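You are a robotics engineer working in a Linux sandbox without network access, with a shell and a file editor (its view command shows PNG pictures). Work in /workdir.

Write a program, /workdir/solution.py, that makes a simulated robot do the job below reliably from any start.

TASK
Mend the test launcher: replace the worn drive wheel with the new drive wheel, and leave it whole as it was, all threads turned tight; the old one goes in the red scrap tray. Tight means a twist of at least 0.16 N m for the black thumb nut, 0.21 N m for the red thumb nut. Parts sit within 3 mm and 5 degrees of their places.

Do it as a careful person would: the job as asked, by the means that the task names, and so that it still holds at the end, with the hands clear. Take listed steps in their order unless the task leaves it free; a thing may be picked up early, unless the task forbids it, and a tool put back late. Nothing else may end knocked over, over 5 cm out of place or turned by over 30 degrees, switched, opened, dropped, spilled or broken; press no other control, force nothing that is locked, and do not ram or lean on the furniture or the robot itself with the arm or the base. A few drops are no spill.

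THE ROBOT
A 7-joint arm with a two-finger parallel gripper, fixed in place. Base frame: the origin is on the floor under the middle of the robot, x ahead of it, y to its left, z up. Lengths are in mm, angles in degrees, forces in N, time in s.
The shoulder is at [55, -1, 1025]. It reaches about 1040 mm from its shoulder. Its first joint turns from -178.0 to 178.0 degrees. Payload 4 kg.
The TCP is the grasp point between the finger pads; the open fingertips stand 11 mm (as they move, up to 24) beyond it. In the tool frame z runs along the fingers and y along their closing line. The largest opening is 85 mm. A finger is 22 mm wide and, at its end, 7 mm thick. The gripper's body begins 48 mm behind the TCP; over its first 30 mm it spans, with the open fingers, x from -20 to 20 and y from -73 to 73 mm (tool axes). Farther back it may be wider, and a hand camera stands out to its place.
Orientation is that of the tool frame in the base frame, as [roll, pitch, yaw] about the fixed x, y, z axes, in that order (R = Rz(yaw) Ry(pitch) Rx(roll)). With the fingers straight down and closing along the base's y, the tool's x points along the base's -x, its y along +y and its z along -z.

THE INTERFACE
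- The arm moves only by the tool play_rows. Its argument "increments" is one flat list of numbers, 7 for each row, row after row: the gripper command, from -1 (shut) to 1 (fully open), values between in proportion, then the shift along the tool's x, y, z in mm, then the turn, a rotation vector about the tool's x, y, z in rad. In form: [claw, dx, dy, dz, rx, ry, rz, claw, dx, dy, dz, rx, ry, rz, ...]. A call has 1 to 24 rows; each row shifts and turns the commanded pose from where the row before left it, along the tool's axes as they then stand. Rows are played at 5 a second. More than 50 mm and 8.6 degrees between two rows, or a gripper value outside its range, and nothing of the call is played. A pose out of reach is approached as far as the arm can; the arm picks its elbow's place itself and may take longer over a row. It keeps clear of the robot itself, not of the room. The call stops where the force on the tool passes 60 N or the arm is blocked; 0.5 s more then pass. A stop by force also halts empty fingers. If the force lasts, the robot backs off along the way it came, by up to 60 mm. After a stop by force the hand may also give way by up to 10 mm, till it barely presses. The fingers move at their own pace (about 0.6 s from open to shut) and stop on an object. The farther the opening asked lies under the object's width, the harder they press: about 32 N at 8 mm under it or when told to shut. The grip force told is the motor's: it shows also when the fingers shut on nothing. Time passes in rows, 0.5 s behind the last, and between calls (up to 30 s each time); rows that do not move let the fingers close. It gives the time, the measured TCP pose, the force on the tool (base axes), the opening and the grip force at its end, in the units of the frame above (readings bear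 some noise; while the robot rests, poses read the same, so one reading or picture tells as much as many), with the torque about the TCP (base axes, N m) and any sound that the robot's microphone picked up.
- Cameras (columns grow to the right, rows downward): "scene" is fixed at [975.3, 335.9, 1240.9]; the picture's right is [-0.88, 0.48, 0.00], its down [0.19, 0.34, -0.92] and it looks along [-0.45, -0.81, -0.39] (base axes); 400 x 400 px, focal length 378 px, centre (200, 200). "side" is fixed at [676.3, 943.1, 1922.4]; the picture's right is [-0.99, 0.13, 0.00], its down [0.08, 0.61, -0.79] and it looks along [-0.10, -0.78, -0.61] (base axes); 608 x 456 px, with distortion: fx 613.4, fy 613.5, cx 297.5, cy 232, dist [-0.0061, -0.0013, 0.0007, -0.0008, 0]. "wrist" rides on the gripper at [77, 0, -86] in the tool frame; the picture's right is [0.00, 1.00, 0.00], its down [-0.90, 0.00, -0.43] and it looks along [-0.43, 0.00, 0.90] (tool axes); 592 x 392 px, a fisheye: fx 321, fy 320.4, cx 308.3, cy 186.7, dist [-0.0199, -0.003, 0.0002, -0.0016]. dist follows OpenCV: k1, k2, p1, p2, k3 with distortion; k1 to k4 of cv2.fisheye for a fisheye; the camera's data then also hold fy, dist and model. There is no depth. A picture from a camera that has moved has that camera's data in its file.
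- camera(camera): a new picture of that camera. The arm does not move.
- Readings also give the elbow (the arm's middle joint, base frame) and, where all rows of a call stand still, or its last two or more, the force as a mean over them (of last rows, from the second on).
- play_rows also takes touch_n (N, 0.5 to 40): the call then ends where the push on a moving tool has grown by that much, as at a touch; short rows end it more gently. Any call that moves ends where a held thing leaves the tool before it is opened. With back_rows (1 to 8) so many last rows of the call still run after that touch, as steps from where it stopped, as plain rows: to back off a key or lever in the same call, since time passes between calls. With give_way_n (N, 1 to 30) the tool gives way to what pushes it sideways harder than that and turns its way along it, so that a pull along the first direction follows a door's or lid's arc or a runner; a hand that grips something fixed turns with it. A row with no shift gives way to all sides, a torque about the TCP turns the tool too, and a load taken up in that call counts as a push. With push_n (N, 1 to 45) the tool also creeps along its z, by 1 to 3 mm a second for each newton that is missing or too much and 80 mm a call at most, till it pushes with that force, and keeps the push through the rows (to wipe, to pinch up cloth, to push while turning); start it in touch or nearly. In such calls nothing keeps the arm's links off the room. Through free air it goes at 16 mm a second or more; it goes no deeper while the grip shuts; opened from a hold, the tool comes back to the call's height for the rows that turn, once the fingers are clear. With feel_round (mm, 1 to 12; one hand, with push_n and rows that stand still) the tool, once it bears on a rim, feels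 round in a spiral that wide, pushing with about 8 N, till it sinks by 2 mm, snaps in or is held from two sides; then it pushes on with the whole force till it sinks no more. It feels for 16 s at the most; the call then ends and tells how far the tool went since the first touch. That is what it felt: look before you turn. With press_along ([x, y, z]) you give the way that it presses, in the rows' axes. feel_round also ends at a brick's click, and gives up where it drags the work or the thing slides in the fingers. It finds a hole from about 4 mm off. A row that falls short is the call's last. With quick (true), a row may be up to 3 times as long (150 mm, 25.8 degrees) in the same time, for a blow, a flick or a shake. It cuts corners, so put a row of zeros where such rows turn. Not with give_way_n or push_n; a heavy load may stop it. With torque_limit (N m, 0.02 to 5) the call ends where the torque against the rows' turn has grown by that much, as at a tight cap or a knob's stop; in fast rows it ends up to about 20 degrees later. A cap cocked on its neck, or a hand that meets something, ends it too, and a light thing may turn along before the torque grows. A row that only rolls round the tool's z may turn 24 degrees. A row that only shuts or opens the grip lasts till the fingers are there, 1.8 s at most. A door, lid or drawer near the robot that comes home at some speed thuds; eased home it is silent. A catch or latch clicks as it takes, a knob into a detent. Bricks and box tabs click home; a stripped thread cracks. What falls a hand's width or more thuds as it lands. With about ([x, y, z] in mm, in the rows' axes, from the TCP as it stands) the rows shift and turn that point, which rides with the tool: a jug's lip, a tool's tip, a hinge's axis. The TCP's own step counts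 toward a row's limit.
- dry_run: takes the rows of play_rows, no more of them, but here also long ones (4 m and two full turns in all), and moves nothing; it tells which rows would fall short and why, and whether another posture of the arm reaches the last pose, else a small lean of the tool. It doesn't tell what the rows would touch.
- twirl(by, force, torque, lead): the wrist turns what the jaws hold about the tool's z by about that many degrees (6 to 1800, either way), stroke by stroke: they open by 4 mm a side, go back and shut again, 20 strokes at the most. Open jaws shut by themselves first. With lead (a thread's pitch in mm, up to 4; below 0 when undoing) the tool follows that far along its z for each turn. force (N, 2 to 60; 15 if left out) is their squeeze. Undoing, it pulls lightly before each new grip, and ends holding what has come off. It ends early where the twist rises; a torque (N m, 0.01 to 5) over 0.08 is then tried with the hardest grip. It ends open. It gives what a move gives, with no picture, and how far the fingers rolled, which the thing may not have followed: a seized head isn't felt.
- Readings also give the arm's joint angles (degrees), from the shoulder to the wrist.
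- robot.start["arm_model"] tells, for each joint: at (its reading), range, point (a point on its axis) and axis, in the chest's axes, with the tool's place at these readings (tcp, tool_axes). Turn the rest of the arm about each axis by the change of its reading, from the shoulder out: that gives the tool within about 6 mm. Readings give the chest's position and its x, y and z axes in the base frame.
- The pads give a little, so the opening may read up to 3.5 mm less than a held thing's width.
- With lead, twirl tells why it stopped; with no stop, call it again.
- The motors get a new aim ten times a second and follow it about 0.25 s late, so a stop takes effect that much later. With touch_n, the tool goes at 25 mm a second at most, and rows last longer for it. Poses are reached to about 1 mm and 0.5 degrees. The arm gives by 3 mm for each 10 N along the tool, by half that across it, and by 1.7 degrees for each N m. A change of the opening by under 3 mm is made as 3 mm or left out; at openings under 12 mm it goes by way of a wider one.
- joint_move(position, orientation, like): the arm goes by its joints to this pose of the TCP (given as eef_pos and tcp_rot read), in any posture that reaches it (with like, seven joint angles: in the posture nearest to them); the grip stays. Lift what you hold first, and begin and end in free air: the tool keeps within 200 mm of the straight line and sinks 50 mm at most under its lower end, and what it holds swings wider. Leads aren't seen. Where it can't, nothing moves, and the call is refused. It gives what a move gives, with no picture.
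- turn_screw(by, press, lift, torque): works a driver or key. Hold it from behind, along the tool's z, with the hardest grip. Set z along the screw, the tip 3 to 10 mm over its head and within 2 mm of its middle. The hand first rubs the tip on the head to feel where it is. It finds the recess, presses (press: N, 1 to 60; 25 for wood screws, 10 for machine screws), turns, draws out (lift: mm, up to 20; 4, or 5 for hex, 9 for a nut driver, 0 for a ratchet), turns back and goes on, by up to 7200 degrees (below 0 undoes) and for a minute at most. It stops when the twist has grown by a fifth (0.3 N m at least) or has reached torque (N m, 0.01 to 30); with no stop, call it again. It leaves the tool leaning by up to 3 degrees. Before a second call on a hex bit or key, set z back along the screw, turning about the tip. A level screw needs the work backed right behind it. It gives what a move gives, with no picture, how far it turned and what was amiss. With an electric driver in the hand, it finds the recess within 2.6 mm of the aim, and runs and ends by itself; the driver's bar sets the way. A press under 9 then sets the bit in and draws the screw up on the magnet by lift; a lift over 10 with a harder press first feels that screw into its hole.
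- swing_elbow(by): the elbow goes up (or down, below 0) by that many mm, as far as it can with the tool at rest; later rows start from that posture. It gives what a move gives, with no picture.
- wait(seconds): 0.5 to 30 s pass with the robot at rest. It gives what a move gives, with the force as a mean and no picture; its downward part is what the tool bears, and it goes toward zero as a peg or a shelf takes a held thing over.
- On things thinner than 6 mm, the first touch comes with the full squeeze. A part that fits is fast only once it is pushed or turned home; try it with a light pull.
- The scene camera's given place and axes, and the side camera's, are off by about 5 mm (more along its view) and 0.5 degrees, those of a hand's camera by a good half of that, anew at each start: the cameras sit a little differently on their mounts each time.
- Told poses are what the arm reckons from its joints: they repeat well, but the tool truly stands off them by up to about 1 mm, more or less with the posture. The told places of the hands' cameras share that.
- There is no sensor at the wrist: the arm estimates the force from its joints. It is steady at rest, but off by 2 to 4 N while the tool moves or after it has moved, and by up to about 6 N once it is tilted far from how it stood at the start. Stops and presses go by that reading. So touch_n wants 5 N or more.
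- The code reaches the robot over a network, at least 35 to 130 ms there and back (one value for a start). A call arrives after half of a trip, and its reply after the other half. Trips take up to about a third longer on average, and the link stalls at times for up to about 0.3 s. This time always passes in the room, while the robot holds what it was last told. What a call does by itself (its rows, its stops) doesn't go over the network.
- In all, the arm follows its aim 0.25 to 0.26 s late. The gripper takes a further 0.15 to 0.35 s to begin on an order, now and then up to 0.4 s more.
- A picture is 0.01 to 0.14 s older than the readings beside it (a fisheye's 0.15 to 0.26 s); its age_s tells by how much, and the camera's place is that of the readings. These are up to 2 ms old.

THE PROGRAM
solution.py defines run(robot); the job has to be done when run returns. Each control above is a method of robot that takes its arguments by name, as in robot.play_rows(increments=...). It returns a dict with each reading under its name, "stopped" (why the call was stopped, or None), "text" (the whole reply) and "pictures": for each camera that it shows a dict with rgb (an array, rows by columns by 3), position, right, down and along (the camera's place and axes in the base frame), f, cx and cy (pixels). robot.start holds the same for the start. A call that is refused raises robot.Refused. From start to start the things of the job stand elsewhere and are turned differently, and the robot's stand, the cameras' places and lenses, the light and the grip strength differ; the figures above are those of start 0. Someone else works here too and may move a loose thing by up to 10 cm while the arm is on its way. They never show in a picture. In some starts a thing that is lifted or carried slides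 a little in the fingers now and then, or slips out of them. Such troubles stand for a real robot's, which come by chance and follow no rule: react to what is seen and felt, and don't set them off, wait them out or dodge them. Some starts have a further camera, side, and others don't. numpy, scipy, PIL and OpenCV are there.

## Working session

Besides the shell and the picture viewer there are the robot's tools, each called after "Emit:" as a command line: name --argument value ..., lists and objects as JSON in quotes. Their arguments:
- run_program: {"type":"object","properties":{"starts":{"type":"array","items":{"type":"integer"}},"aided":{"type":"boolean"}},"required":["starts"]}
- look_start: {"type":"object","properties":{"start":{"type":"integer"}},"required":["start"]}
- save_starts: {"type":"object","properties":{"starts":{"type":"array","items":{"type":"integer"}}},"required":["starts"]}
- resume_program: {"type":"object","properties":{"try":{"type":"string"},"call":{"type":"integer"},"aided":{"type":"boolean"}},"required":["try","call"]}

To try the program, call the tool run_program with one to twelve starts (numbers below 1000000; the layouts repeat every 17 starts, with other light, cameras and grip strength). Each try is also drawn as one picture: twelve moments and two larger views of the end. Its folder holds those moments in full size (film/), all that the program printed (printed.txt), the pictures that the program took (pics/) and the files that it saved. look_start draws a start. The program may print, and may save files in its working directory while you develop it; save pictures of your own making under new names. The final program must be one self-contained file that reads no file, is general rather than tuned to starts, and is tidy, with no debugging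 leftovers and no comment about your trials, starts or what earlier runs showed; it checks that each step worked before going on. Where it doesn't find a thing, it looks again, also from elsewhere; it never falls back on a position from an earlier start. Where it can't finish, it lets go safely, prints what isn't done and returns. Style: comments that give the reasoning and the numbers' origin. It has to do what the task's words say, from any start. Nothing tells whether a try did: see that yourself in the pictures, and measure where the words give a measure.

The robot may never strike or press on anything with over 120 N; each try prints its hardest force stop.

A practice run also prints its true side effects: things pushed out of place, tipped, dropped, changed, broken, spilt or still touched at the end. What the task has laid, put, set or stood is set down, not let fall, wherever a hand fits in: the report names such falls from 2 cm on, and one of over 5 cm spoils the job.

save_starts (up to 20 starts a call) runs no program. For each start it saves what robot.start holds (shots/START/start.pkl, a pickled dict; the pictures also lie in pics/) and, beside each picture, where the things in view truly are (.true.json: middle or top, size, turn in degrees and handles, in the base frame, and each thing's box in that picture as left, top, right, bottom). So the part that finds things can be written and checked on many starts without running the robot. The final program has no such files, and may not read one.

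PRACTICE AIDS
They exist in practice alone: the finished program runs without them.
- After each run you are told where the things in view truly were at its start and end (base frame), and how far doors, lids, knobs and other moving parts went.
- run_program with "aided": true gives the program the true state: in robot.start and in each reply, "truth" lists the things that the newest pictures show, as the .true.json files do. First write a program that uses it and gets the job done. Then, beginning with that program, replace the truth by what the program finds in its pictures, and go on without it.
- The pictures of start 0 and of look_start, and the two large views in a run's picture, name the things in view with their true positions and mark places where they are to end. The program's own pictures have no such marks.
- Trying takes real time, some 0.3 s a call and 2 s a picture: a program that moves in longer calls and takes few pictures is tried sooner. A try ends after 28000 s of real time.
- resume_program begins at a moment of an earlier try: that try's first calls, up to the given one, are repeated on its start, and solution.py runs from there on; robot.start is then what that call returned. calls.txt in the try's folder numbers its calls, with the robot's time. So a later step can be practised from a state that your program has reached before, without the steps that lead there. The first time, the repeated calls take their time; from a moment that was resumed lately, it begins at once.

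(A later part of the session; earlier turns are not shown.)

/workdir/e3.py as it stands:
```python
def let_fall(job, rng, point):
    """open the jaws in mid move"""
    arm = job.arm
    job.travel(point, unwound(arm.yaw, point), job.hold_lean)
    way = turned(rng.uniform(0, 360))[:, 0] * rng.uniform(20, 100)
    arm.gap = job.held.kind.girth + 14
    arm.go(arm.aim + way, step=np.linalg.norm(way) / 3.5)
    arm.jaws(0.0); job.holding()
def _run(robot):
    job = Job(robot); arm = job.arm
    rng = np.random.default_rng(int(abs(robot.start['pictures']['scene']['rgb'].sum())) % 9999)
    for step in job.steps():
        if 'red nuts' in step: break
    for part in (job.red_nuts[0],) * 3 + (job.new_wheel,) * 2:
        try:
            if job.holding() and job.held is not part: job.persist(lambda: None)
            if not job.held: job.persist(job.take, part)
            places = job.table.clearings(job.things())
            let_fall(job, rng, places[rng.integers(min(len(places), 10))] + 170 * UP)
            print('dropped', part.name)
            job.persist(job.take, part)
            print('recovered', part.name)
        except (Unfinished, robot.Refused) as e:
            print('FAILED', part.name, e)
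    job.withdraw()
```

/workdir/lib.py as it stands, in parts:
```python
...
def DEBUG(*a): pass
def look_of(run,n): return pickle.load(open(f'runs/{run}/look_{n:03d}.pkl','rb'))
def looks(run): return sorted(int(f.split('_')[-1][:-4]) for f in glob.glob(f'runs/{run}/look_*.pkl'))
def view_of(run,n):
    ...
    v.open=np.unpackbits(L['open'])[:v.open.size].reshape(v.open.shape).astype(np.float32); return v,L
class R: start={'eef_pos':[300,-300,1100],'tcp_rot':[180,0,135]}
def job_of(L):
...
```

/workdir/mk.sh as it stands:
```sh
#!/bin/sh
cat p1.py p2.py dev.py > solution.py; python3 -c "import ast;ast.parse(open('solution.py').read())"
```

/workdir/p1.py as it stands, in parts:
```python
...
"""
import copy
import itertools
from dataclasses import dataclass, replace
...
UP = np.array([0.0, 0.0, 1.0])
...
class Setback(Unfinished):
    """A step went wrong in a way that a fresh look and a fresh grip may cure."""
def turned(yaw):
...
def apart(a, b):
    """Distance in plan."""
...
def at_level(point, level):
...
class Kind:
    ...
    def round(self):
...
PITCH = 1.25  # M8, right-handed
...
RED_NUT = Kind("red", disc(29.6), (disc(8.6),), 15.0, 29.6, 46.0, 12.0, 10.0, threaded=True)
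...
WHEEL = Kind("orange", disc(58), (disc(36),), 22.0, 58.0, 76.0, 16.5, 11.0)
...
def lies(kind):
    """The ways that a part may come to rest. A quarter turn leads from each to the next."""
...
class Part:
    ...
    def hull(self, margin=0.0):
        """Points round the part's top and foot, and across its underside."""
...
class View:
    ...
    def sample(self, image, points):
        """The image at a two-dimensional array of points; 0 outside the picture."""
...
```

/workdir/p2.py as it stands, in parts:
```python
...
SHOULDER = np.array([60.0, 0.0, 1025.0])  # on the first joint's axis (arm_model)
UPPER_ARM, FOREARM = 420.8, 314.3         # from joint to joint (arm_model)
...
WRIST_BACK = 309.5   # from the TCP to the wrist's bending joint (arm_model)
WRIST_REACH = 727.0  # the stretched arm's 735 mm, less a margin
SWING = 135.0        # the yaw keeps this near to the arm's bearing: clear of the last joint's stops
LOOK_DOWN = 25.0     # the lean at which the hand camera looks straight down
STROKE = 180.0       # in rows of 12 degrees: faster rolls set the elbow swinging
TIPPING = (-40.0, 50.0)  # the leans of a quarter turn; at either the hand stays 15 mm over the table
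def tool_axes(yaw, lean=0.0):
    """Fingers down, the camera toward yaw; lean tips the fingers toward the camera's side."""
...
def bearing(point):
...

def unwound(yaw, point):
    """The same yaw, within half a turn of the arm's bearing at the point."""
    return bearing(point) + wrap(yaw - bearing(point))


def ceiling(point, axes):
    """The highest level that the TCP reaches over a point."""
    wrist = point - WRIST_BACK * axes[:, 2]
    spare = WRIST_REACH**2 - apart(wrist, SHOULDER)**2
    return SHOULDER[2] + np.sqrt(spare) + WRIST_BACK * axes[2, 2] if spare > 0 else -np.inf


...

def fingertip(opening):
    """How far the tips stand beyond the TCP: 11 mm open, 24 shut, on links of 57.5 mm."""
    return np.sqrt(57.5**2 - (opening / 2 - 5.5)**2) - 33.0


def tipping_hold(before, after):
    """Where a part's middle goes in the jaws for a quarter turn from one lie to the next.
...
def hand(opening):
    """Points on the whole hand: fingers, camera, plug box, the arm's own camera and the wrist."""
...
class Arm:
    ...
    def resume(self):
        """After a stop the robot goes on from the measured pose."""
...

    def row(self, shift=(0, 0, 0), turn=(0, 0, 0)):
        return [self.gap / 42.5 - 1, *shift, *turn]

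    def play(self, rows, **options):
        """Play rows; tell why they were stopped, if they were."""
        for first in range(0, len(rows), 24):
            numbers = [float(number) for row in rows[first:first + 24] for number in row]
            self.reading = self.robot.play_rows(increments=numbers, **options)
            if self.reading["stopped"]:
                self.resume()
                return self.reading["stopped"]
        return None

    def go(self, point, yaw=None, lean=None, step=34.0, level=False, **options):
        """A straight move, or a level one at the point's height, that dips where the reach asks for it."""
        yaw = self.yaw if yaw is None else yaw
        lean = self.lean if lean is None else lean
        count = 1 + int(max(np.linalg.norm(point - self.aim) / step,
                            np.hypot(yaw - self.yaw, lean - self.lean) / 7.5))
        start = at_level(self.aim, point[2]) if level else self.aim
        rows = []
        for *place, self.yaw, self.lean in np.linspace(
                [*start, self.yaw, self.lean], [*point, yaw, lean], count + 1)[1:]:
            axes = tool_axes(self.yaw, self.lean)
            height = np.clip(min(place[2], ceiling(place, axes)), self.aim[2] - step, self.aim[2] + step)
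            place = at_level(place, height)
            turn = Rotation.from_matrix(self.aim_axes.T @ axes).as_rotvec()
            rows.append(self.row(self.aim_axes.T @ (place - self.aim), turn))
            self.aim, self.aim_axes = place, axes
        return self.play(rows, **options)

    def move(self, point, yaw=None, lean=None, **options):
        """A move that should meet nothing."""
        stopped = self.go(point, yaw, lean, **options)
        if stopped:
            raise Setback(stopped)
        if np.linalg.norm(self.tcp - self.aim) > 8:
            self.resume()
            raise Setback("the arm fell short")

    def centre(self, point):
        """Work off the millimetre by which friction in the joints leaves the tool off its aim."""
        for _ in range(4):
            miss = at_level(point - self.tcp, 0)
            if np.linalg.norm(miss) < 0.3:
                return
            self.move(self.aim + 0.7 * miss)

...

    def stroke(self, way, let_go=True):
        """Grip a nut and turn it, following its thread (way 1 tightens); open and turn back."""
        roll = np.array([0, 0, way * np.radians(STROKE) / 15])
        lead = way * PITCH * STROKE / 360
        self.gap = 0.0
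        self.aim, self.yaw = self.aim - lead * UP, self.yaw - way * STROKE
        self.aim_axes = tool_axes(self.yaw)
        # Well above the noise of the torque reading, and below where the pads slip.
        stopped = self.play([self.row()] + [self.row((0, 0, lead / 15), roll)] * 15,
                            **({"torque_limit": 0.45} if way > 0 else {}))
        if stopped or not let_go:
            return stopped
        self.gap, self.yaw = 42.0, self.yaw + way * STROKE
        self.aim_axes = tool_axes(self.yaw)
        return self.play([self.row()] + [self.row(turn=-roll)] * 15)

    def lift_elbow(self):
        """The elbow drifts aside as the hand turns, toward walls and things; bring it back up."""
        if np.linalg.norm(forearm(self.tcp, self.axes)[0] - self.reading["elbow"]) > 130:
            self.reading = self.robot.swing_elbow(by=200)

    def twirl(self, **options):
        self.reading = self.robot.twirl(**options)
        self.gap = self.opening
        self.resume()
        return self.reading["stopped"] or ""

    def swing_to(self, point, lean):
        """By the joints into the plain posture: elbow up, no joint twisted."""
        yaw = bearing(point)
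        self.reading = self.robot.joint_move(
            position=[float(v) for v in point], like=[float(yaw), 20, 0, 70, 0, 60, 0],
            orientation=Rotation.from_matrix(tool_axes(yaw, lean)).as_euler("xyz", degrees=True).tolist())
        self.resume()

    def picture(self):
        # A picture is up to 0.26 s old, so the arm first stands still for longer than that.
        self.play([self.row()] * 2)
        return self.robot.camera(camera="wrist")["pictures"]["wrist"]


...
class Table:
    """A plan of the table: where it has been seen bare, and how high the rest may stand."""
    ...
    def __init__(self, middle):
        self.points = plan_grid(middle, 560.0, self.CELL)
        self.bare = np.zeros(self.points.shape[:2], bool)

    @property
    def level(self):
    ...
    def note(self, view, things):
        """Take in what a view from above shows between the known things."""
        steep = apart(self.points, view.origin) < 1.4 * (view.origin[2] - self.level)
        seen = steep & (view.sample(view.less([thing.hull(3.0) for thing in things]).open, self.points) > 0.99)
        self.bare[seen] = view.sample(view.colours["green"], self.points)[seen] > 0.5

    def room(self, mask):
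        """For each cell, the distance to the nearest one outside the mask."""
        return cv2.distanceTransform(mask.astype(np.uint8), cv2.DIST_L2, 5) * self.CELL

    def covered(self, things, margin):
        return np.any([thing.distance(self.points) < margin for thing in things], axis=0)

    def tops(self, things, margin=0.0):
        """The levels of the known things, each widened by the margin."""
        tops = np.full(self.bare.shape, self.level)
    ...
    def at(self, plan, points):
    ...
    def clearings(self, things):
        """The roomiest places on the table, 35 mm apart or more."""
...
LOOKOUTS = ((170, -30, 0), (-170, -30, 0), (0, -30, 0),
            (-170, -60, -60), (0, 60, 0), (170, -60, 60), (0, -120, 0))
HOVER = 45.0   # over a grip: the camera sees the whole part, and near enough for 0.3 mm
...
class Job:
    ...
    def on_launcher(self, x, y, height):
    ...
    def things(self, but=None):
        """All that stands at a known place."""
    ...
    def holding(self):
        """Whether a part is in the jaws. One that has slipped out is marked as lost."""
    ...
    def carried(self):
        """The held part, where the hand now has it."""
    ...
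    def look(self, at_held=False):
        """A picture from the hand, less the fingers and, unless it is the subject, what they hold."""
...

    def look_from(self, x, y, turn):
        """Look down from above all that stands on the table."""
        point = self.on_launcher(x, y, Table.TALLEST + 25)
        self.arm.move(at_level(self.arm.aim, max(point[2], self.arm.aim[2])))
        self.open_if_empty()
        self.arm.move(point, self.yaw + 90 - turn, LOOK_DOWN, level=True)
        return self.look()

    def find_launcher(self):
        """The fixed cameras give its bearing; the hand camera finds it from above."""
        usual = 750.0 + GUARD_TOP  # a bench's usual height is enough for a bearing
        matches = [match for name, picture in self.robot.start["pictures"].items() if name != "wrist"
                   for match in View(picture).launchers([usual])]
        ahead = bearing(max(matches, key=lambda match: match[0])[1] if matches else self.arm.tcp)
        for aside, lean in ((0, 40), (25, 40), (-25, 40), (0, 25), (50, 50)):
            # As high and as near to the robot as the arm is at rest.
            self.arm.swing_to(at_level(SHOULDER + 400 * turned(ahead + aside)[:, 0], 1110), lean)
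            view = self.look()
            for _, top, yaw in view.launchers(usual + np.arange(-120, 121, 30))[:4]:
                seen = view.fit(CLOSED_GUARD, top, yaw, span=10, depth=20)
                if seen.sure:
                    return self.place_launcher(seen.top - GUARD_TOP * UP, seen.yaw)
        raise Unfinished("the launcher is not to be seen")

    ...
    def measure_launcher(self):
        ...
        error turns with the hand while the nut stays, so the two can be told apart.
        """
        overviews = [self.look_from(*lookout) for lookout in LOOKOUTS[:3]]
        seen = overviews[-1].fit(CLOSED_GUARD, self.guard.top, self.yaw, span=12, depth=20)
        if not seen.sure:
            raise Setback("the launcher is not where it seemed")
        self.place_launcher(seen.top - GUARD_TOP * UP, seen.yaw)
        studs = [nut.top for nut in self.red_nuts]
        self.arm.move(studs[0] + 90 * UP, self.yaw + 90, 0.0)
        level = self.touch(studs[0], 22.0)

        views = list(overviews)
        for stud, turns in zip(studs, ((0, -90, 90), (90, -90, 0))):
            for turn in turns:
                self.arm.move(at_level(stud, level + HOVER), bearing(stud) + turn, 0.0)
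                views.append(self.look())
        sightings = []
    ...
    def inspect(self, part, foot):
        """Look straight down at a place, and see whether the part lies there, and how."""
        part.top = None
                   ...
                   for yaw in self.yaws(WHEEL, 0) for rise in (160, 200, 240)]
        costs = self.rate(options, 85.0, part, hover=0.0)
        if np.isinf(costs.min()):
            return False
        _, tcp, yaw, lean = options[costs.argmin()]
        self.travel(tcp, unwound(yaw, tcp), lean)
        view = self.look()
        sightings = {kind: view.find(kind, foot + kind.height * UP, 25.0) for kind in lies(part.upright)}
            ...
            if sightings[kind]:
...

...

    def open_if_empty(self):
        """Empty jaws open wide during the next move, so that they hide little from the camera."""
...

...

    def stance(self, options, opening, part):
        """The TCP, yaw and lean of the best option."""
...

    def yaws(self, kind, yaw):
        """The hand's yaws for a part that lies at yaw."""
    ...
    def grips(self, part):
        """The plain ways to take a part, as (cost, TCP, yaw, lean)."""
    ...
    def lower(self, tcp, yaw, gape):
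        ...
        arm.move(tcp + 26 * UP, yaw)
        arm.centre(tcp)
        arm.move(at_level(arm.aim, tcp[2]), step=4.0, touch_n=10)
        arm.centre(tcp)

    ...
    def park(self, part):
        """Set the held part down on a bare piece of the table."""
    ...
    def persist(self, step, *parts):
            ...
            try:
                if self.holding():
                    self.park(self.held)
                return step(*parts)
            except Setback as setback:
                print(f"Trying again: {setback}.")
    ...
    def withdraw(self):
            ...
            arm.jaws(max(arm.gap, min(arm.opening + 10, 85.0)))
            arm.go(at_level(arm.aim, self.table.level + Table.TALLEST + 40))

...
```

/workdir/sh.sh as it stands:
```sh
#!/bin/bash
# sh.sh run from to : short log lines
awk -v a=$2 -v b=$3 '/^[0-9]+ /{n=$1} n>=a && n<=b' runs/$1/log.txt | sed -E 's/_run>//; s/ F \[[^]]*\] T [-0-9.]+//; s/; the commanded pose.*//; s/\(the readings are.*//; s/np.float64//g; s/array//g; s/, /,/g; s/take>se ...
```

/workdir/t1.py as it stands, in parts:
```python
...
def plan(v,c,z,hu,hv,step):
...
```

```bash
cd /workdir && python3 - <<'E'
def sub(s,a,b):
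    assert s.count(a)==1,(s.count(a),a)
    return s.replace(a,b)
def cut(s,a,b,new):
    i=s.index(a); j=s.index(b,i); return s[:i]+new+s[j:]
s=open('p2.py').read()
s=cut(s,'def ceiling(point, axes):','def fingertip(opening):','''def joints(point, axes):
    """For a pose of the tool: the elbow at its highest, the wrist, and the wrist's bend and roll."""
    wrist = point - WRIST_BACK * axes[:, 2]
    span = np.linalg.norm(wrist - SHOULDER)
    out = (wrist - SHOULDER) / span
    up = (UP - out[2] * out) / np.sqrt(1 - out[2]**2)
    along = np.clip((UPPER_ARM**2 - FOREARM**2 + span**2) / (2 * span), 0, UPPER_ARM)
    elbow = SHOULDER + along * out + np.sqrt(UPPER_ARM**2 - along**2) * up
    x, y, z = (wrist - elbow) @ axes
    return elbow, wrist, *np.degrees(np.arctan2([np.hypot(x, y), y], [z, x]))


def highest(point, axes):
    """The point, or the highest one under it that the TCP reaches; far down if there is none."""
    spare = WRIST_REACH**2 - apart(point - WRIST_BACK * axes[:, 2], SHOULDER)**2
    level = SHOULDER[2] + np.sqrt(spare) + WRIST_BACK * axes[2, 2] if spare > 0 else 0.0
    point = at_level(point, min(point[2], level))
    while point[2] > 0 and joints(point, axes)[2] > WRIST_BEND:
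        point = point - 10 * UP
    return point


''')
s=sub(s,'''WRIST_REACH = 727.0  # the stretched arm's 735 mm, less a margin
''','''WRIST_REACH = 727.0  # the stretched arm's 735 mm, less a margin
WRIST_BEND = 110.0   # that joint's 117 degrees, less a margin
''')
s=cut(s,'    def row(self, shift','    def centre(self','''    def row(self, shift=(0, 0, 0), turn=(0, 0, 0)):
        """The next row. The robot takes shifts in tenths of a millimetre, so the aim does too."""
        shift, turn = np.round(shift, 1), np.round(turn, 4)
        self.aim = self.aim + self.aim_axes @ shift
        self.aim_axes = self.aim_axes @ Rotation.from_rotvec(turn).as_matrix()
        return [self.gap / 42.5 - 1, *shift, *turn]

    def rows_to(self, point, yaw, lean, step=40.0):
        """The rows of a straight move, within the 50 mm and 8.6 degrees that a row may have."""
        count = 1 + int(max(np.linalg.norm(point - self.aim) / step,
                            np.hypot(yaw - self.yaw, lean - self.lean) / 7.5))
        poses = np.linspace([*self.aim, self.yaw, self.lean], [*point, yaw, lean], count + 1)[1:]
        self.yaw, self.lean = yaw, lean
        return [self.row((pose[:3] - self.aim) @ self.aim_axes,
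                         Rotation.from_matrix(self.aim_axes.T @ tool_axes(*pose[3:])).as_rotvec())
                for pose in poses]

    def play(self, rows, **options):
        """Play rows; tell why they were stopped, if they were."""
        for first in range(0, len(rows), 24):
            numbers = [float(number) for row in rows[first:first + 24] for number in row]
            self.reading = self.robot.play_rows(increments=numbers, **options)
            if self.reading["stopped"] or "out of reach" in self.reading["text"]:
                self.resume()
                return self.reading["stopped"] or "the arm fell short"
        return None

    def run(self, rows, **options):
        """Play rows that should meet nothing."""
        stopped = self.play(rows, **options)
        if stopped:
            raise Setback(stopped)

    def go(self, point, step=34.0, **options):
        """A straight move that may be stopped."""
        return self.play(self.rows_to(point, self.yaw, self.lean, step), **options)

    def move(self, point, yaw=None, lean=None, step=34.0, **options):
        """A straight move that should meet nothing."""
        self.run(self.rows_to(point, self.yaw if yaw is None else yaw, self.lean if lean is None else lean, step), **options)

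''')
s=sub(s,"miss = at_level(point - self.tcp, 0)\n            if np.linalg.norm(miss) < 0.3:","miss = point - self.tcp\n            if apart(point, self.tcp) < 0.3 and abs(miss[2]) < 0.7:")
s=cut(s,'    def stroke(self, way','    def twirl(self','''    def stroke(self, way, let_go=True):
        """Grip a nut and turn it, following its thread (way 1 tightens); open and turn back."""
        roll = np.array([0, 0, way * np.radians(STROKE) / 15])
        leads = np.diff(np.round(np.linspace(0, way * PITCH * STROKE / 360, 16), 1))
        self.gap, self.yaw = 0.0, self.yaw - way * STROKE
        # Well above the noise of the torque reading, and below where the pads slip.
        stopped = self.play([self.row()] + [self.row((0, 0, lead), roll) for lead in leads],
                            **({"torque_limit": 0.45} if way > 0 else {}))
        if stopped or not let_go:
            return stopped
        self.gap, self.yaw = 42.0, self.yaw + way * STROKE
        return self.play([self.row()] + [self.row(turn=-roll) for _ in leads])

    def lift_elbow(self):
        """The elbow drifts aside as the hand turns, toward walls and things; bring it back up."""
        if np.linalg.norm(joints(self.tcp, self.axes)[0] - self.reading["elbow"]) > 130:
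            self.reading = self.robot.swing_elbow(by=200)

''')
s=cut(s,'    def swing_to(self','    def picture(self','''    def swing_to(self, yaw, lean):
        """By the joints into the plain posture, elbow up and no joint twisted, facing along yaw."""
        self.reading = self.robot.joint_move(
            position=resting(yaw).tolist(), like=[float(yaw), 20, 0, 70, 0, 60, 0],
            orientation=Rotation.from_matrix(tool_axes(yaw, lean)).as_euler("xyz", degrees=True).tolist())
        self.resume()

''')
s=sub(s,'''def unwound(yaw, point):''','''def resting(yaw):
    """A place along yaw, as high and as near to the robot as the hand is at rest."""
    return at_level(SHOULDER + 400 * turned(yaw)[:, 0], 1110)


def unwound(yaw, point):''')
s=sub(s,'''            # As high and as near to the robot as the arm is at rest.
            self.arm.swing_to(at_level(SHOULDER + 400 * turned(ahead + aside)[:, 0], 1110), lean)
''','''            self.arm.swing_to(ahead + aside, lean)
''')
s=sub(s,'''        self.bare = np.zeros(self.points.shape[:2], bool)
''','''        self.bare = np.zeros(self.points.shape[:2], bool)
        self.bounds = None  # round the seen table and the robot; beyond them walls may stand
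''')
s=sub(s,'''        self.bare[seen] = view.sample(view.colours["green"], self.points)[seen] > 0.5
''','''        self.bare[seen] = view.sample(view.colours["green"], self.points)[seen] > 0.5
        self.bounds = cv2.convexHull(np.float32([SHOULDER, *self.points[self.room(self.bare) > 10]])[:, :2].copy())

    def strain(self, point, axes):
        """0 for an easy pose; 1 near a joint's stop or a dead straight wrist; 3 near a wall."""
        _, wrist, bend, roll = joints(point, axes)
        # The wrist is 45 mm in radius.
        if self.bounds is not None and cv2.pointPolygonTest(self.bounds, tuple(wrist[:2]), True) < 45:
            return 3
        return int(np.linalg.norm(wrist - SHOULDER) < 280 or bend < 15 or abs(roll) > 150)
''')
s=cut(s,'    def look_from(self','    def find_launcher(self','''    def look_from(self, x, y, turn):
        """Look down from above all that stands on the table."""
        self.travel(self.on_launcher(x, y, Table.TALLEST + 25), self.yaw + 90 - turn, LOOK_DOWN)
        return self.look()

''')
s=sub(s,'''        costs = self.rate(options, 85.0, part, hover=0.0)
        if np.isinf(costs.min()):
            return False
        _, tcp, yaw, lean = options[costs.argmin()]
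        self.travel(tcp, unwound(yaw, tcp), lean)
''','''        if np.isinf(self.rate(options, 85.0, part).min()):
            return False
        self.travel(*self.stance(options, 85.0, part))
''')
s=cut(s,'    def open_if_empty(self','    def stance(self','''    def plan(self, corners, level):
        """A way along (x, y, yaw, lean) corners, at that level or as high as is needed.

        Gives how badly it suits, its poses, and the level that clears everything at its end.
        """
        arm = self.arm
        body = hand(arm.opening if self.held else 85.0)
        if self.held:
            body = np.vstack([body, (self.carried().hull() - arm.tcp) @ arm.axes])
        heights = self.table.heights(self.things(), 10.0, 2.5, [self.held] if self.held else [])
        poses = [corners[0]]
        for a, b in zip(corners, corners[1:]):  # two to a row
            poses += list(np.linspace(a, b, 3 + 2 * int(max(apart(a, b) / 32, np.hypot(*(b - a)[2:]) / 7)))[1:])
        axes = [tool_axes(*pose[2:]) for pose in poses]
        clear = np.array([np.max(self.table.at(heights, at_level(pose, 0) + body @ a.T) - body @ a[2]) + 15
                          for pose, a in zip(poses, axes)])
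        level = max(level, clear.max())
        levels = np.linspace(max(level, arm.aim[2]), level, len(poses))
        places = np.array([highest(at_level(pose, z), a) for pose, z, a in zip(poses, levels, axes)])
        # Far out the arm cannot keep the level; most of the 15 mm to spare may go for that.
        short = clear - places[:, 2]
        trouble = np.inf if short.max() > max(short[0], 12) else sum(map(self.table.strain, places, axes))
        return trouble, [(place, *pose[2:]) for place, pose in zip(places, poses)][::2], clear[-1]

    def travel(self, point, yaw, lean):
        """Up, across and down to the point, or to as near above it as is clear."""
        arm = self.arm
        ends = [np.r_[arm.aim[:2], arm.yaw, arm.lean], np.r_[point[:2], unwound(yaw, point), lean]]
        # Where the straight way is awkward, the hand turns while it is upright and nearer to the robot.
        inner = [np.r_[(SHOULDER[:2] + (end[:2] - SHOULDER[:2]) * min(520 / apart(end, SHOULDER), 1)), end[2], 0]
                 for end in ends]
        trouble, poses, clear = self.plan(ends, point[2])
        if trouble:
            trouble, poses, clear = min((trouble, poses, clear), self.plan([ends[0], *inner, ends[1]], point[2]),
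                                        key=lambda way: way[0])
        DEBUG("way", trouble, len(poses))
        if np.isinf(trouble):
            raise Setback("the arm cannot reach over what is in the way")
        if poses[0][0][2] > arm.aim[2] + 1:
            arm.move(poses[0][0])
        if not self.held:
            arm.gap = 85.0  # wide open, the fingers hide least from the camera
        arm.lift_elbow()
        arm.run([row for pose in poses[1:] for row in arm.rows_to(*pose)])
        arm.lift_elbow()
        if arm.aim[2] > max(clear, point[2]) + 1:
            arm.move(at_level(point, max(clear, point[2])))

    def untwist(self):
        """Should the wrist have flipped over, bring it back by the joints, high above the table."""
        arm = self.arm
        *_, swivel, bend, _ = arm.reading["joint angles"]
        if bend < 0 or abs(swivel) > 135:
            with contextlib.suppress(Setback):
                self.travel(resting(bearing(arm.aim)), arm.yaw, arm.lean)
            if arm.tcp[2] > self.table.level + Table.TALLEST:
                arm.swing_to(bearing(arm.aim), LOOK_DOWN)

    def rate(self, options, opening, part):
        """To each (cost, TCP, yaw, lean) add what it lacks in room and reach; inf if it cannot be."""
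        # Each grade asks for more room, and takes unknown things to be steeper: from
        # a leaning leaflet (68 degrees) to a wall.
        grades = [self.table.heights(self.things(but=part), margin, slope, [part] * (part.top is not None))
                  for margin, slope in ((2, 2.5), (6, 4), (10, 8), (14, 30))]
        body, costs = hand(opening), np.full(len(options), np.inf)
        for i, (cost, tcp, yaw, lean) in enumerate(options):
            axes, yaw = tool_axes(yaw, lean), unwound(yaw, tcp)
            if abs(yaw - bearing(tcp)) > SWING or self.table.strain(tcp, axes):
                continue
            headroom = highest(tcp + 170 * UP, axes)[2] - tcp[2]
            if headroom > HOVER + 10:
                points = tcp + body @ axes.T
                grade = sum(np.all(points[:, 2] > self.table.at(heights, points) - 1) for heights in grades)
                costs[i] = (cost + (np.inf, 60, 25, 8, 0)[grade] + abs(yaw - self.arm.yaw) / 40
                            + max(self.table.level + 190 - tcp[2] - headroom, 0) / 6)
        return costs

''')
s=sub(s,'''        arm.centre(tcp)
        arm.move(at_level(arm.aim, tcp[2]), step=4.0, touch_n=10)
''','''        arm.centre(tcp + 26 * UP)
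        arm.move(arm.aim - 26 * UP, step=4.0, touch_n=10)
''')
s=sub(s,'''            try:
                if self.holding():
                    self.park(self.held)
                return step(*parts)''','''            try:
                self.untwist()
                if self.holding():
                    self.park(self.held)
                return step(*parts)''')
s=sub(s,"arm.go(at_level(arm.aim, self.table.level + Table.TALLEST + 40))","arm.go(highest(at_level(arm.aim, self.table.level + Table.TALLEST + 40), arm.axes))")
open('p2.py','w').write(s)
s=open('p1.py').read()
s=sub(s,'import copy\n','import contextlib\nimport copy\n')
open('p1.py','w').write(s)
s=open('e3.py').read()
s=sub(s,"rng.uniform(20, 100)","rng.uniform(20, 80)")
s=sub(s,"places = job.table.clearings(job.things())","places = [p for p in job.table.clearings(job.things()) if apart(p, SHOULDER) < 610]")
open('e3.py','w').write(s)
E
grep -n "ceiling\|easy(\|forearm(\|open_if_empty\|level=True\|arm.go(" p2.py; ./mk.sh; python3 -m pyflakes solution.py 2>/dev/null | head; sed -i 's/class R: start={/class R: start={"opening":85,/' lib.py
cat > tq4.py <<'E'
from lib import *
for run in sorted(glob.glob('runs/014_start*'))+['runs/015_start109','runs/015_start104','runs/015_start103']:
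    run=run[5:]
    ns=looks(run); L=look_of(run,ns[11]); j=job_of(L); j.table.bare[:]=False
    for n in ns[1:10]:
        v,L=view_of(run,n); k=job_of(L); j.table.note(v,k.things())
    out=[]; t0=time.time()
    P=[np.r_[j.on_launcher(x,y,0)[:2],j.yaw+90-t,25] for x,y,t in LOOKOUTS]
    for a,b in zip(P,P[1:]+P[:1]):
        j.arm.aim=at_level(a,1045); w=j.plan([a,b],1045); out.append((w[0],round(w[1][-1][0][2])))
    t1=time.time()-t0
    part=Part('x',RED_NUT); order=lies(RED_NUT)
    places=list(itertools.product(j.table.clearings(j.things()),j.yaws(WHEEL,0)))
    h0,h1=tipping_hold(*order[:2]),tipping_hold(*order[1:])
    a=j.rate([(0,p+order[1].waist*UP-tool_axes(y,TIPPING[0])@h1,y,TIPPING[0]) for p,y in places],46,part)
    b=j.rate([(0,p+order[1].waist*UP-tool_axes(y,TIPPING[1])@h0,y,TIPPING[1]) for p,y in places],42,part)
    g=j.rate(j.grips(j.new_wheel),76,j.new_wheel)
    print(run,out,'%.1f'%t1,(a<20).sum(),(b<20).sum(),'wheel %.0f'%g.min(),np.isfinite(g).sum())
E
python3 tq4.py
```

```text
776:            if not arm.go(rest + 9 * UP, step=1.5, touch_n=10):
814:        touched = arm.go(tcp + 10 * UP, step=5.0, touch_n=8) or arm.feel_down(tcp[2] - 12)
909:        arm.go(at_level(arm.aim, over[2]), step=4.0, touch_n=25)
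1001:            arm.go(highest(at_level(arm.aim, self.table.level + Table.TALLEST + 40), arm.axes))
014_start0 [(0, 1045), (0, 1045), (0, 1045), (0, 1045), (0, 1045), (0, 1045), (0, 1045)] 0.4 59 40 wheel 19 26
014_start10 [(0, 1045), (0, 1045), (0, 1045), (0, 1045), (0, 1045), (0, 1045), (0, 1045)] 0.4 89 61 wheel 17 71
014_start11 [(0, 1045), (0, 1045), (0, 1045), (0, 1045), (0, 1045), (0, 1045), (0, 1045)] 0.4 26 26 wheel 4 53
014_start12 [(0, 1045), (0, 1045), (0, 1045), (0, 1045), (0, 1045), (0, 1045), (0, 1045)] 0.4 33 27 wheel 31 10
014_start16 [(0, 1045), (0, 1045), (0, 1045), (0, 1045), (0, 1045), (0, 1045), (0, 1045)] 0.4 22 20 wheel 26 10
014_start2 [(0, 1045), (0, 1045), (0, 1045), (0, 1045), (0, 1045), (0, 1045), (0, 1045)] 0.4 37 40 wheel 2 113
014_start3 [(0, 1045), (0, 1045), (0, 1045), (0, 1045), (0, 1045), (0, 1045), (0, 1045)] 0.4 113 96 wheel 1 129
014_start4 [(0, 1045), (0, 1045), (0, 1045), (0, 1045), (0, 1045), (0, 1045), (0, 1045)] 0.4 111 52 wheel 1 106
014_start5 [(0, 1045), (0, 1045), (0, 1045), (0, 1045), (0, 1045), (0, 1045), (0, 1045)] 0.4 38 49 wheel 1 121
014_start6 [(0, 1045), (0, 1045), (0, 1045), (0, 1045), (0, 1045), (0, 1045), (0, 1045)] 0.4 83 42 wheel 1 122
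014_start7 [(0, 1045), (0, 1045), (0, 1045), (0, 1045), (0, 1045), (0, 1045), (0, 1045)] 0.4 19 23 wheel 1 64
014_start8 [(0, 1045), (0, 1045), (0, 1045), (0, 1045), (0, 1045), (0, 1045), (0, 1045)] 0.4 120 75 wheel 1 85
015_start109 [(0, 1045), (0, 1045), (0, 1045), (0, 1045), (0, 1045), (0, 1045), (0, 1045)] 0.4 20 24 wheel 1 55
015_start104 [(0, 1045), (0, 1045), (0, 1045), (0, 1045), (0, 1045), (0, 1045), (0, 1045)] 0.4 29 39 wheel 2 116
015_start103 [(0, 1045), (0, 1045), (0, 1045), (0, 1045), (0, 1045), (0, 1045), (0, 1045)] 0.4 44 55 wheel 1 114
```

```bash
cd /workdir && sed -i 's/self.arm.move(studs\[0\] + 90 \* UP, self.yaw + 90, 0.0)/self.travel(studs[0] + 90 * UP, self.yaw + 90, 0.0)/' p2.py && cat p1.py p2.py dev.py e3.py > solution.py && python3 -c "import ast;ast.parse(open('solution.py').read())"
cat > ev.sh <<'E'
#!/bin/bash
# events of harness runs
for d in runs/$1_start*; do echo "== $d"; awk '/^[0-9]+ /{n=$1} />>>|## (inspect|true|right)|## way [1-9i]/ && n>52 {print n": "$0}' $d/log.txt | grep -v "Step:" | sed -E 's/np.float64//g; s/array//g; s/ +/ /g; s/, /,/g; s/## //; s/; the commanded.*//; s/Trying again: //; s/ thumb nut//; s/\(\(//g' | cut -c1-170 | uniq -f1 | head -${2:-45}; done
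E
chmod +x ev.sh
```

```text
(no output)
```

Emit:
run_program --starts '[11,6,16,8]' --aided true

```text
start 11: the program crashed; ended at 9 s after 3 calls; force stops 0; side effects: none; picture: runs/022_start11/film.png
truly, at the start (base frame, mm): wheel guard middle [523.0, -453.0, 860.0], turned -135.0 degrees; drive wheel middle [552.0, -424.0, 814.0], turned -135.0 degrees; drive wheel middle [357.0, -475.0, 751.0], turned 130.0 degrees; red thumb nut middle [594.0, -382.0, 863.0], turned -135.0 degrees; black thumb nut middle [494.0, -482.0, 833.0], turned -135.0 degrees; red thumb nut middle [452.0, -523.0, 863.0], turned -135.0 degrees; worn drive wheel middle [494.0, -482.0, 814.0], turned -135.0 degrees; red scrap tray top [658.0, -248.0, 743.0], turned -135.0 degrees
truly, at the end (base frame, mm): wheel guard middle [523.0, -453.0, 860.0], turned -135.0 degrees; drive wheel middle [552.0, -424.0, 814.0], turned -135.0 degrees; drive wheel middle [357.0, -475.0, 751.0], turned 130.0 degrees; red thumb nut middle [594.0, -382.0, 863.0], turned -135.0 degrees; red thumb nut middle [452.0, -523.0, 863.0], turned -135.0 degrees; worn drive wheel middle [494.0, -482.0, 814.0], turned -135.0 degrees; red scrap tray top [658.0, -248.0, 743.0], turned -135.0 degrees
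Traceback (most recent call last):
  File "solution.py", line 1438, in run
    _run(_Spy(robot))
    ~~~~^^^^^^^^^^^^^
  File "solution.py", line 1451, in _run
    for step in job.steps():
                ~~~~~~~~~^^
  File "solution.py", line 1342, in steps
    overviews = self.persist(self.measure_launcher)
  File "solution.py", line 1333, in persist
    return step(*parts)
  File "solution.py", line 817, in measure_launcher
    overviews = [self.look_from(*lookout) for lookout in LOOKOUTS[:3]]
                 ~~~~~~~~~~~~~~^^^^^^^^^^
  File "solution.py", line 780, in look_from
    self.travel(self.on_launcher(x, y, Table.TALLEST + 25), self.yaw + 90 - turn, LOOK_DOWN)
    ~~~~~~~~~~~^^^^^^^^^^^^^^^^^^^^^^^^^^^^^^^^^^^^^^^^^^^^^^^^^^^^^^^^^^^^^^^^^^^^^^^^^^^^^
  File "solution.py", line 960, in travel
    inner = [np.r_[(SHOULDER[:2] + (end[:2] - SHOULDER[:2]) * min(520 / apart(end, SHOULDER), 1)), end[2], 0]
                                                                        ~~~~~^^^^^^^^^^^^^^^
  File "solution.py", line 41, in apart
    return np.linalg.norm((np.asarray(a) - b)[..., :2], axis=-1)
                           ~~~~~~~~~~~~~~^~~
ValueError: operands could not be broadcast together with shapes (4,) (3,)

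start 6: the program crashed; ended at 8 s after 3 calls; force stops 0; side effects: none; picture: runs/022_start6/film.png
truly, at the start (base frame, mm): wheel guard middle [453.0, -311.0, 860.0], turned -135.0 degrees; drive wheel middle [482.0, -282.0, 814.0], turned -135.0 degrees; drive wheel middle [231.0, -505.0, 751.0], turned -148.0 degrees; black thumb nut middle [482.0, -282.0, 833.0], turned -135.0 degrees; red thumb nut middle [523.0, -240.0, 863.0], turned -135.0 degrees; black thumb nut middle [424.0, -340.0, 833.0], turned -135.0 degrees; red thumb nut middle [382.0, -382.0, 863.0], turned -135.0 degrees; worn drive wheel middle [424.0, -340.0, 814.0], turned -135.0 degrees; red scrap tray top [587.0, -106.0, 743.0], turned -135.0 degrees
truly, at the end (base frame, mm): wheel guard middle [453.0, -311.0, 860.0], turned -135.0 degrees; drive wheel middle [482.0, -282.0, 814.0], turned -135.0 degrees; drive wheel middle [231.0, -505.0, 751.0], turned -148.0 degrees; black thumb nut middle [482.0, -282.0, 833.0], turned -135.0 degrees; red thumb nut middle [523.0, -240.0, 863.0], turned -135.0 degrees; black thumb nut middle [424.0, -340.0, 833.0], turned -135.0 degrees; red thumb nut middle [382.0, -382.0, 863.0], turned -135.0 degrees; worn drive wheel middle [424.0, -340.0, 814.0], turned -135.0 degrees; red scrap tray top [587.0, -106.0, 743.0], turned -135.0 degrees; scrap tray middle [587.0, -106.0, 755.0], turned -135.0 degrees
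Traceback (most recent call last):
  File "solution.py", line 1438, in run
    _run(_Spy(robot))
    ~~~~^^^^^^^^^^^^^
  File "solution.py", line 1451, in _run
    for step in job.steps():
                ~~~~~~~~~^^
  File "solution.py", line 1342, in steps
    overviews = self.persist(self.measure_launcher)
  File "solution.py", line 1333, in persist
    return step(*parts)
  File "solution.py", line 817, in measure_launcher
    overviews = [self.look_from(*lookout) for lookout in LOOKOUTS[:3]]
                 ~~~~~~~~~~~~~~^^^^^^^^^^
  File "solution.py", line 780, in look_from
    self.travel(self.on_launcher(x, y, Table.TALLEST + 25), self.yaw + 90 - turn, LOOK_DOWN)
    ~~~~~~~~~~~^^^^^^^^^^^^^^^^^^^^^^^^^^^^^^^^^^^^^^^^^^^^^^^^^^^^^^^^^^^^^^^^^^^^^^^^^^^^^
  File "solution.py", line 960, in travel
    inner = [np.r_[(SHOULDER[:2] + (end[:2] - SHOULDER[:2]) * min(520 / apart(end, SHOULDER), 1)), end[2], 0]
                                                                        ~~~~~^^^^^^^^^^^^^^^
  File "solution.py", line 41, in apart
    return np.linalg.norm((np.asarray(a) - b)[..., :2], axis=-1)
                           ~~~~~~~~~~~~~~^~~
ValueError: operands could not be broadcast together with shapes (4,) (3,)

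start 16: the program crashed; ended at 8 s after 3 calls; force stops 0; side effects: none; picture: runs/022_start16/film.png
truly, at the start (base frame, mm): wheel guard middle [488.0, -488.0, 860.0], turned -135.0 degrees; drive wheel middle [517.0, -459.0, 814.0], turned -135.0 degrees; drive wheel middle [583.0, -581.0, 751.0], turned -124.0 degrees; black thumb nut middle [517.0, -459.0, 833.0], turned -135.0 degrees; red thumb nut middle [559.0, -417.0, 863.0], turned -135.0 degrees; red thumb nut middle [417.0, -559.0, 863.0], turned -135.0 degrees; worn drive wheel middle [459.0, -517.0, 814.0], turned -135.0 degrees; red scrap tray top [622.0, -283.0, 743.0], turned -135.0 degrees
truly, at the end (base frame, mm): wheel guard middle [488.0, -488.0, 860.0], turned -135.0 degrees; drive wheel middle [517.0, -459.0, 814.0], turned -135.0 degrees; drive wheel middle [583.0, -581.0, 751.0], turned -124.0 degrees; black thumb nut middle [517.0, -459.0, 833.0], turned -135.0 degrees; red thumb nut middle [559.0, -417.0, 863.0], turned -135.0 degrees; red thumb nut middle [417.0, -559.0, 863.0], turned -135.0 degrees; worn drive wheel middle [459.0, -517.0, 814.0], turned -135.0 degrees; red scrap tray top [622.0, -283.0, 743.0], turned -135.0 degrees
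Traceback (most recent call last):
  File "solution.py", line 1438, in run
    _run(_Spy(robot))
    ~~~~^^^^^^^^^^^^^
  File "solution.py", line 1451, in _run
    for step in job.steps():
                ~~~~~~~~~^^
  File "solution.py", line 1342, in steps
    overviews = self.persist(self.measure_launcher)
  File "solution.py", line 1333, in persist
    return step(*parts)
  File "solution.py", line 817, in measure_launcher
    overviews = [self.look_from(*lookout) for lookout in LOOKOUTS[:3]]
                 ~~~~~~~~~~~~~~^^^^^^^^^^
  File "solution.py", line 780, in look_from
    self.travel(self.on_launcher(x, y, Table.TALLEST + 25), self.yaw + 90 - turn, LOOK_DOWN)
    ~~~~~~~~~~~^^^^^^^^^^^^^^^^^^^^^^^^^^^^^^^^^^^^^^^^^^^^^^^^^^^^^^^^^^^^^^^^^^^^^^^^^^^^^
  File "solution.py", line 960, in travel
    inner = [np.r_[(SHOULDER[:2] + (end[:2] - SHOULDER[:2]) * min(520 / apart(end, SHOULDER), 1)), end[2], 0]
                                                                        ~~~~~^^^^^^^^^^^^^^^
  File "solution.py", line 41, in apart
    return np.linalg.norm((np.asarray(a) - b)[..., :2], axis=-1)
                           ~~~~~~~~~~~~~~^~~
ValueError: operands could not be broadcast together with shapes (4,) (3,)

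start 8: the program crashed; ended at 9 s after 3 calls; force stops 0; side effects: none; picture: runs/022_start8/film.png
truly, at the start (base frame, mm): wheel guard middle [488.0, -346.0, 860.0], turned -135.0 degrees; drive wheel middle [517.0, -317.0, 814.0], turned -135.0 degrees; drive wheel middle [307.0, -411.0, 751.0], turned -8.0 degrees; red thumb nut middle [559.0, -276.0, 863.0], turned -135.0 degrees; red thumb nut middle [417.0, -417.0, 863.0], turned -135.0 degrees; worn drive wheel middle [459.0, -375.0, 814.0], turned -135.0 degrees; red scrap tray top [622.0, -141.0, 743.0], turned -135.0 degrees
truly, at the end (base frame, mm): wheel guard middle [488.0, -346.0, 860.0], turned -135.0 degrees; drive wheel middle [517.0, -317.0, 814.0], turned -135.0 degrees; drive wheel middle [307.0, -411.0, 751.0], turned -8.0 degrees; red thumb nut middle [559.0, -276.0, 863.0], turned -135.0 degrees; red thumb nut middle [417.0, -417.0, 863.0], turned -135.0 degrees; worn drive wheel middle [459.0, -375.0, 814.0], turned -135.0 degrees; red scrap tray top [622.0, -141.0, 743.0], turned -135.0 degrees
Traceback (most recent call last):
  File "solution.py", line 1438, in run
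    _run(_Spy(robot))
    ~~~~^^^^^^^^^^^^^
  File "solution.py", line 1451, in _run
    for step in job.steps():
                ~~~~~~~~~^^
  File "solution.py", line 1342, in steps
    overviews = self.persist(self.measure_launcher)
  File "solution.py", line 1333, in persist
    return step(*parts)
  File "solution.py", line 817, in measure_launcher
    overviews = [self.look_from(*lookout) for lookout in LOOKOUTS[:3]]
                 ~~~~~~~~~~~~~~^^^^^^^^^^
  File "solution.py", line 780, in look_from
    self.travel(self.on_launcher(x, y, Table.TALLEST + 25), self.yaw + 90 - turn, LOOK_DOWN)
    ~~~~~~~~~~~^^^^^^^^^^^^^^^^^^^^^^^^^^^^^^^^^^^^^^^^^^^^^^^^^^^^^^^^^^^^^^^^^^^^^^^^^^^^^
  File "solution.py", line 960, in travel
    inner = [np.r_[(SHOULDER[:2] + (end[:2] - SHOULDER[:2]) * min(520 / apart(end, SHOULDER), 1)), end[2], 0]
                                                                        ~~~~~^^^^^^^^^^^^^^^
  File "solution.py", line 41, in apart
    return np.linalg.norm((np.asarray(a) - b)[..., :2], axis=-1)
                           ~~~~~~~~~~~~~~^~~
ValueError: operands could not be broadcast together with shapes (4,) (3,)
```

```bash
cd /workdir && sed -i 's/return np.linalg.norm((np.asarray(a) - b)\[..., :2\], axis=-1)/return np.linalg.norm(np.asarray(a)[..., :2] - np.asarray(b)[..., :2], axis=-1)/' p1.py && cat p1.py p2.py dev.py e3.py > solution.py && python3 - <<'E'
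from lib import *
L=look_of('015_start103',201); j=job_of(L); j.table.note(view_of('015_start103',201)[0],j.things())
class M:
    def play_rows(s,increments,**k):
        r=np.array(increments).reshape(-1,7); assert np.linalg.norm(r[:,1:4],axis=1).max()<50 and np.degrees(np.linalg.norm(r[:,4:],axis=1).max())<8.6
        print(len(r),end=' '); return {'stopped':None,'text':'','eef_pos':j.arm.aim,'tcp_rot':Rotation.from_matrix(j.arm.aim_axes).as_euler('xyz',degrees=True),'opening':85,'elbow':joints(j.arm.aim,j.arm.aim_axes)[0]}
j.arm.robot=M(); j.arm.reading['elbow']=joints(j.arm.aim,j.arm.aim_axes)[0]
for x,y,dy,lean in ((280,-65,-97,50),(280,-65,60,25),(-280,-65,90,-40),(100,100,0,20)):
    p=j.on_launcher(x,y,70); j.travel(p,bearing(p)+dy,lean); print(j.arm.aim-p)
E
```

```text
18 5 [ 0.01  0.05 -0.05]
24 11 [ 0.01 -0.01  0.01]
3 18 3 [ 0.02  0.03 -0.01]
3 20 2 [ 0.03 -0.04 40.49]
```

Emit:
run_program --starts '[16,8]' --aided true

```text
start 16: the program ran to its end; ended at 801 s after 500 calls; force stops 0; side effects: guard nut on the floor; picture: runs/023_start16/film.png
truly, at the start (base frame, mm): wheel guard middle [488.0, -488.0, 860.0], turned -135.0 degrees; drive wheel middle [517.0, -459.0, 814.0], turned -135.0 degrees; drive wheel middle [583.0, -581.0, 751.0], turned -124.0 degrees; black thumb nut middle [517.0, -459.0, 833.0], turned -135.0 degrees; red thumb nut middle [559.0, -417.0, 863.0], turned -135.0 degrees; red thumb nut middle [417.0, -559.0, 863.0], turned -135.0 degrees; worn drive wheel middle [459.0, -517.0, 814.0], turned -135.0 degrees; red scrap tray top [622.0, -283.0, 743.0], turned -135.0 degrees
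truly, at the end (base frame, mm): wheel guard middle [488.0, -488.0, 860.0], turned -135.0 degrees; drive wheel middle [517.0, -459.0, 814.0], turned -135.0 degrees; drive wheel middle [156.0, -656.0, 751.0], turned 71.0 degrees; black thumb nut middle [517.0, -459.0, 833.0], turned -135.0 degrees; red thumb nut middle [421.0, -71.0, 7.0], turned -69.0 degrees; red thumb nut middle [417.0, -559.0, 863.0], turned -135.0 degrees; worn drive wheel middle [459.0, -517.0, 814.0], turned -135.0 degrees; red scrap tray top [623.0, -283.0, 743.0], turned -135.0 degrees
dropped red nut
recovered red nut
dropped red nut
recovered red nut
dropped red nut
Trying again: the red nut is not to be seen.
Trying again: the red nut is not to be seen.
Trying again: the red nut is not to be seen.
Trying again: the red nut is not to be seen.
Trying again: the red nut is not to be seen.
Trying again: the red nut is not to be seen.
Trying again: the red nut is not to be seen.
Trying again: the red nut is not to be seen.
FAILED red nut it kept going wrong
dropped new wheel
recovered new wheel
dropped new wheel
recovered new wheel

start 8: the program ran to its end; ended at 1036 s after 685 calls; force stops 0; side effects: none; picture: runs/023_start8/film.png
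truly, at the start (base frame, mm): wheel guard middle [488.0, -346.0, 860.0], turned -135.0 degrees; drive wheel middle [517.0, -317.0, 814.0], turned -135.0 degrees; drive wheel middle [307.0, -411.0, 751.0], turned -8.0 degrees; red thumb nut middle [559.0, -276.0, 863.0], turned -135.0 degrees; red thumb nut middle [417.0, -417.0, 863.0], turned -135.0 degrees; worn drive wheel middle [459.0, -375.0, 814.0], turned -135.0 degrees; red scrap tray top [622.0, -141.0, 743.0], turned -135.0 degrees
truly, at the end (base frame, mm): wheel guard middle [488.0, -346.0, 860.0], turned -135.0 degrees; drive wheel middle [517.0, -317.0, 814.0], turned -135.0 degrees; drive wheel middle [151.0, -518.0, 751.0], turned -37.0 degrees; red thumb nut middle [111.0, -124.0, 60.0], turned 86.0 degrees; red thumb nut middle [417.0, -417.0, 863.0], turned -135.0 degrees; worn drive wheel middle [459.0, -375.0, 814.0], turned -135.0 degrees; red scrap tray top [622.0, -141.0, 743.0], turned -135.0 degrees
dropped red nut
Trying again: stopped in row 13: the arm was blocked; the commanded pose is now the measured one.
recovered red nut
dropped red nut
Trying again: the red nut is not to be seen.
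Trying again: the red nut is not to be seen.
Trying again: the red nut is not to be seen.
Trying again: the red nut is not to be seen.
Trying again: the red nut is not to be seen.
Trying again: the red nut is not to be seen.
Trying again: the red nut is not to be seen.
Trying again: the red nut is not to be seen.
FAILED red nut it kept going wrong
Trying again: the red nut is not to be seen.
Trying again: the red nut is not to be seen.
Trying again: the red nut is not to be seen.
Trying again: the red nut is not to be seen.
Trying again: the red nut is not to be seen.
Trying again: the red nut is not to be seen.
Trying again: the red nut is not to be seen.
Trying again: the red nut is not to be seen.
FAILED red nut it kept going wrong
dropped new wheel
recovered new wheel
dropped new wheel
recovered new wheel
```

```bash
cd /workdir; ./ev.sh 023 60 | grep -v "not to be seen" | uniq -f1
```

```text
== runs/023_start16
97: >>> dropped red nut
111: true red [294.0,-487.0,747.0] yaw -141.0 tilt 0
111: inspect 111 red nut [ 293.46 -488.79 739.96] [None,None,[ 293.3,-487.9,755. ]),0,0.75,1.0)]
129: >>> recovered red nut
133: >>> dropped red nut
147: true red [474.0,-309.0,747.0] yaw -130.0 tilt 0
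147: inspect 147 red nut [ 474.46 -309.26 739.96] [None,None,[ 474.1,-310. ,755. ]),0,0.74,1.0)]
164: >>> recovered red nut
168: >>> dropped red nut
338: >>> FAILED red nut it kept going wrong
357: >>> dropped new wheel
372: true drive wheel [288.0,-525.0,769.0] yaw -38.0 tilt 90
372: inspect 372 new wheel [ 285.11 -520.78 739.96] [[ 287.3,-525.8,798. ]),53,0.69,0.86),None]
387: right new wheel 2 tipped True middle [-3.81 0. 14.86] opening 58.0
401: true drive wheel [256.0,-579.0,751.0] yaw -131.0 tilt 0
401: inspect 401 new wheel [ 256.16 -579.58 739.96] [None,[ 255.4,-579.3,762. ]),0,0.79,1.0)]
417: >>> recovered new wheel
421: >>> dropped new wheel
435: true drive wheel [504.0,-305.0,769.0] yaw -128.0 tilt 90
435: inspect 435 new wheel [ 499.54 -305.09 739.96] [[ 503.8,-306.2,798. ]),142,0.7,0.89),None]
444: right new wheel 2 tipped False middle [-0.17 0. 12.04] opening 58.0
456: true drive wheel [677.0,-167.0,769.0] yaw -15.0 tilt 90
456: inspect 456 new wheel [ 679.08 -167.92 739.96] [[ 677.6,-168.1,798. ]),75,0.74,0.89),None]
467: right new wheel 2 tipped True middle [-3.47 0. 14.45] opening 58.0
481: true drive wheel [241.0,-589.0,751.0] yaw -64.0 tilt 180
481: inspect 481 new wheel [ 240.45 -589.64 739.96] [None,[ 240. ,-589.9,762. ]),0,0.79,1.0)]
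490: >>> recovered new wheel
== runs/023_start8
96: >>> dropped red nut
110: true red [271.0,-528.0,747.0] yaw 120.0 tilt 180
110: inspect 110 red nut [ 279.7 -518.73 739.26] [[ 271.7,-528.2,749.3]),0,0.65,0.97),None,[ 271.7,-528.1,754.3]),0,0.64,0.7)]
118: right red nut 3 tipped True middle [ 5.93 0. 23.9 ] opening 27.5
120: >>> stopped in row 13: the arm was blocked
141: right red nut 3 tipped True middle [ 5.46 0. 24.16] opening 28.4
155: true red [465.0,-528.0,754.0] yaw 90.0 tilt 90
155: inspect 155 red nut [ 467.86 -530.23 739.26] [None,[ 467.6,-527.4,768.9]),0,0.58,0.98),None]
170: right red nut 2 tipped False middle [ 0.75 0. 19.52] opening 27.5
182: true red [412.0,-582.0,754.0] yaw -90.0 tilt 90
182: inspect 182 red nut [ 408.16 -581.9 739.26] [None,[ 410.1,-581.4,768.9]),179,0.56,0.99),None]
196: right red nut 2 tipped False middle [ 0.59 0. 16.94] opening 27.5
209: true red [302.0,-620.0,754.0] yaw 135.0 tilt 90
209: inspect 209 red nut [ 303.8 -617.84 739.26] [None,[ 304. ,-617.6,768.9]),45,0.58,0.99),None]
224: right red nut 2 tipped True middle [-4.08 0. 20.12] opening 27.5
237: true red [255.0,-651.0,747.0] yaw -67.0 tilt 0
237: inspect 237 red nut [ 255.65 -650.82 739.26] [None,None,[ 255.8,-651.2,754.3]),0,0.67,1.0)]
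254: >>> recovered red nut
259: >>> dropped red nut
431: >>> FAILED red nut it kept going wrong
620: >>> dropped new wheel
634: inspect 634 new wheel [ 334.81 -543.82 739.26] [None,[ 333.3,-547. ,761.3]),0,0.7,1.0)]
647: >>> recovered new wheel
651: >>> dropped new wheel
665: true drive wheel [244.0,-465.0,751.0] yaw -142.0 tilt 0
665: inspect 665 new wheel [ 261.15 -452.97 739.26] [None,[ 244.3,-464.9,761.3]),0,0.73,1.0)]
675: >>> recovered new wheel
```

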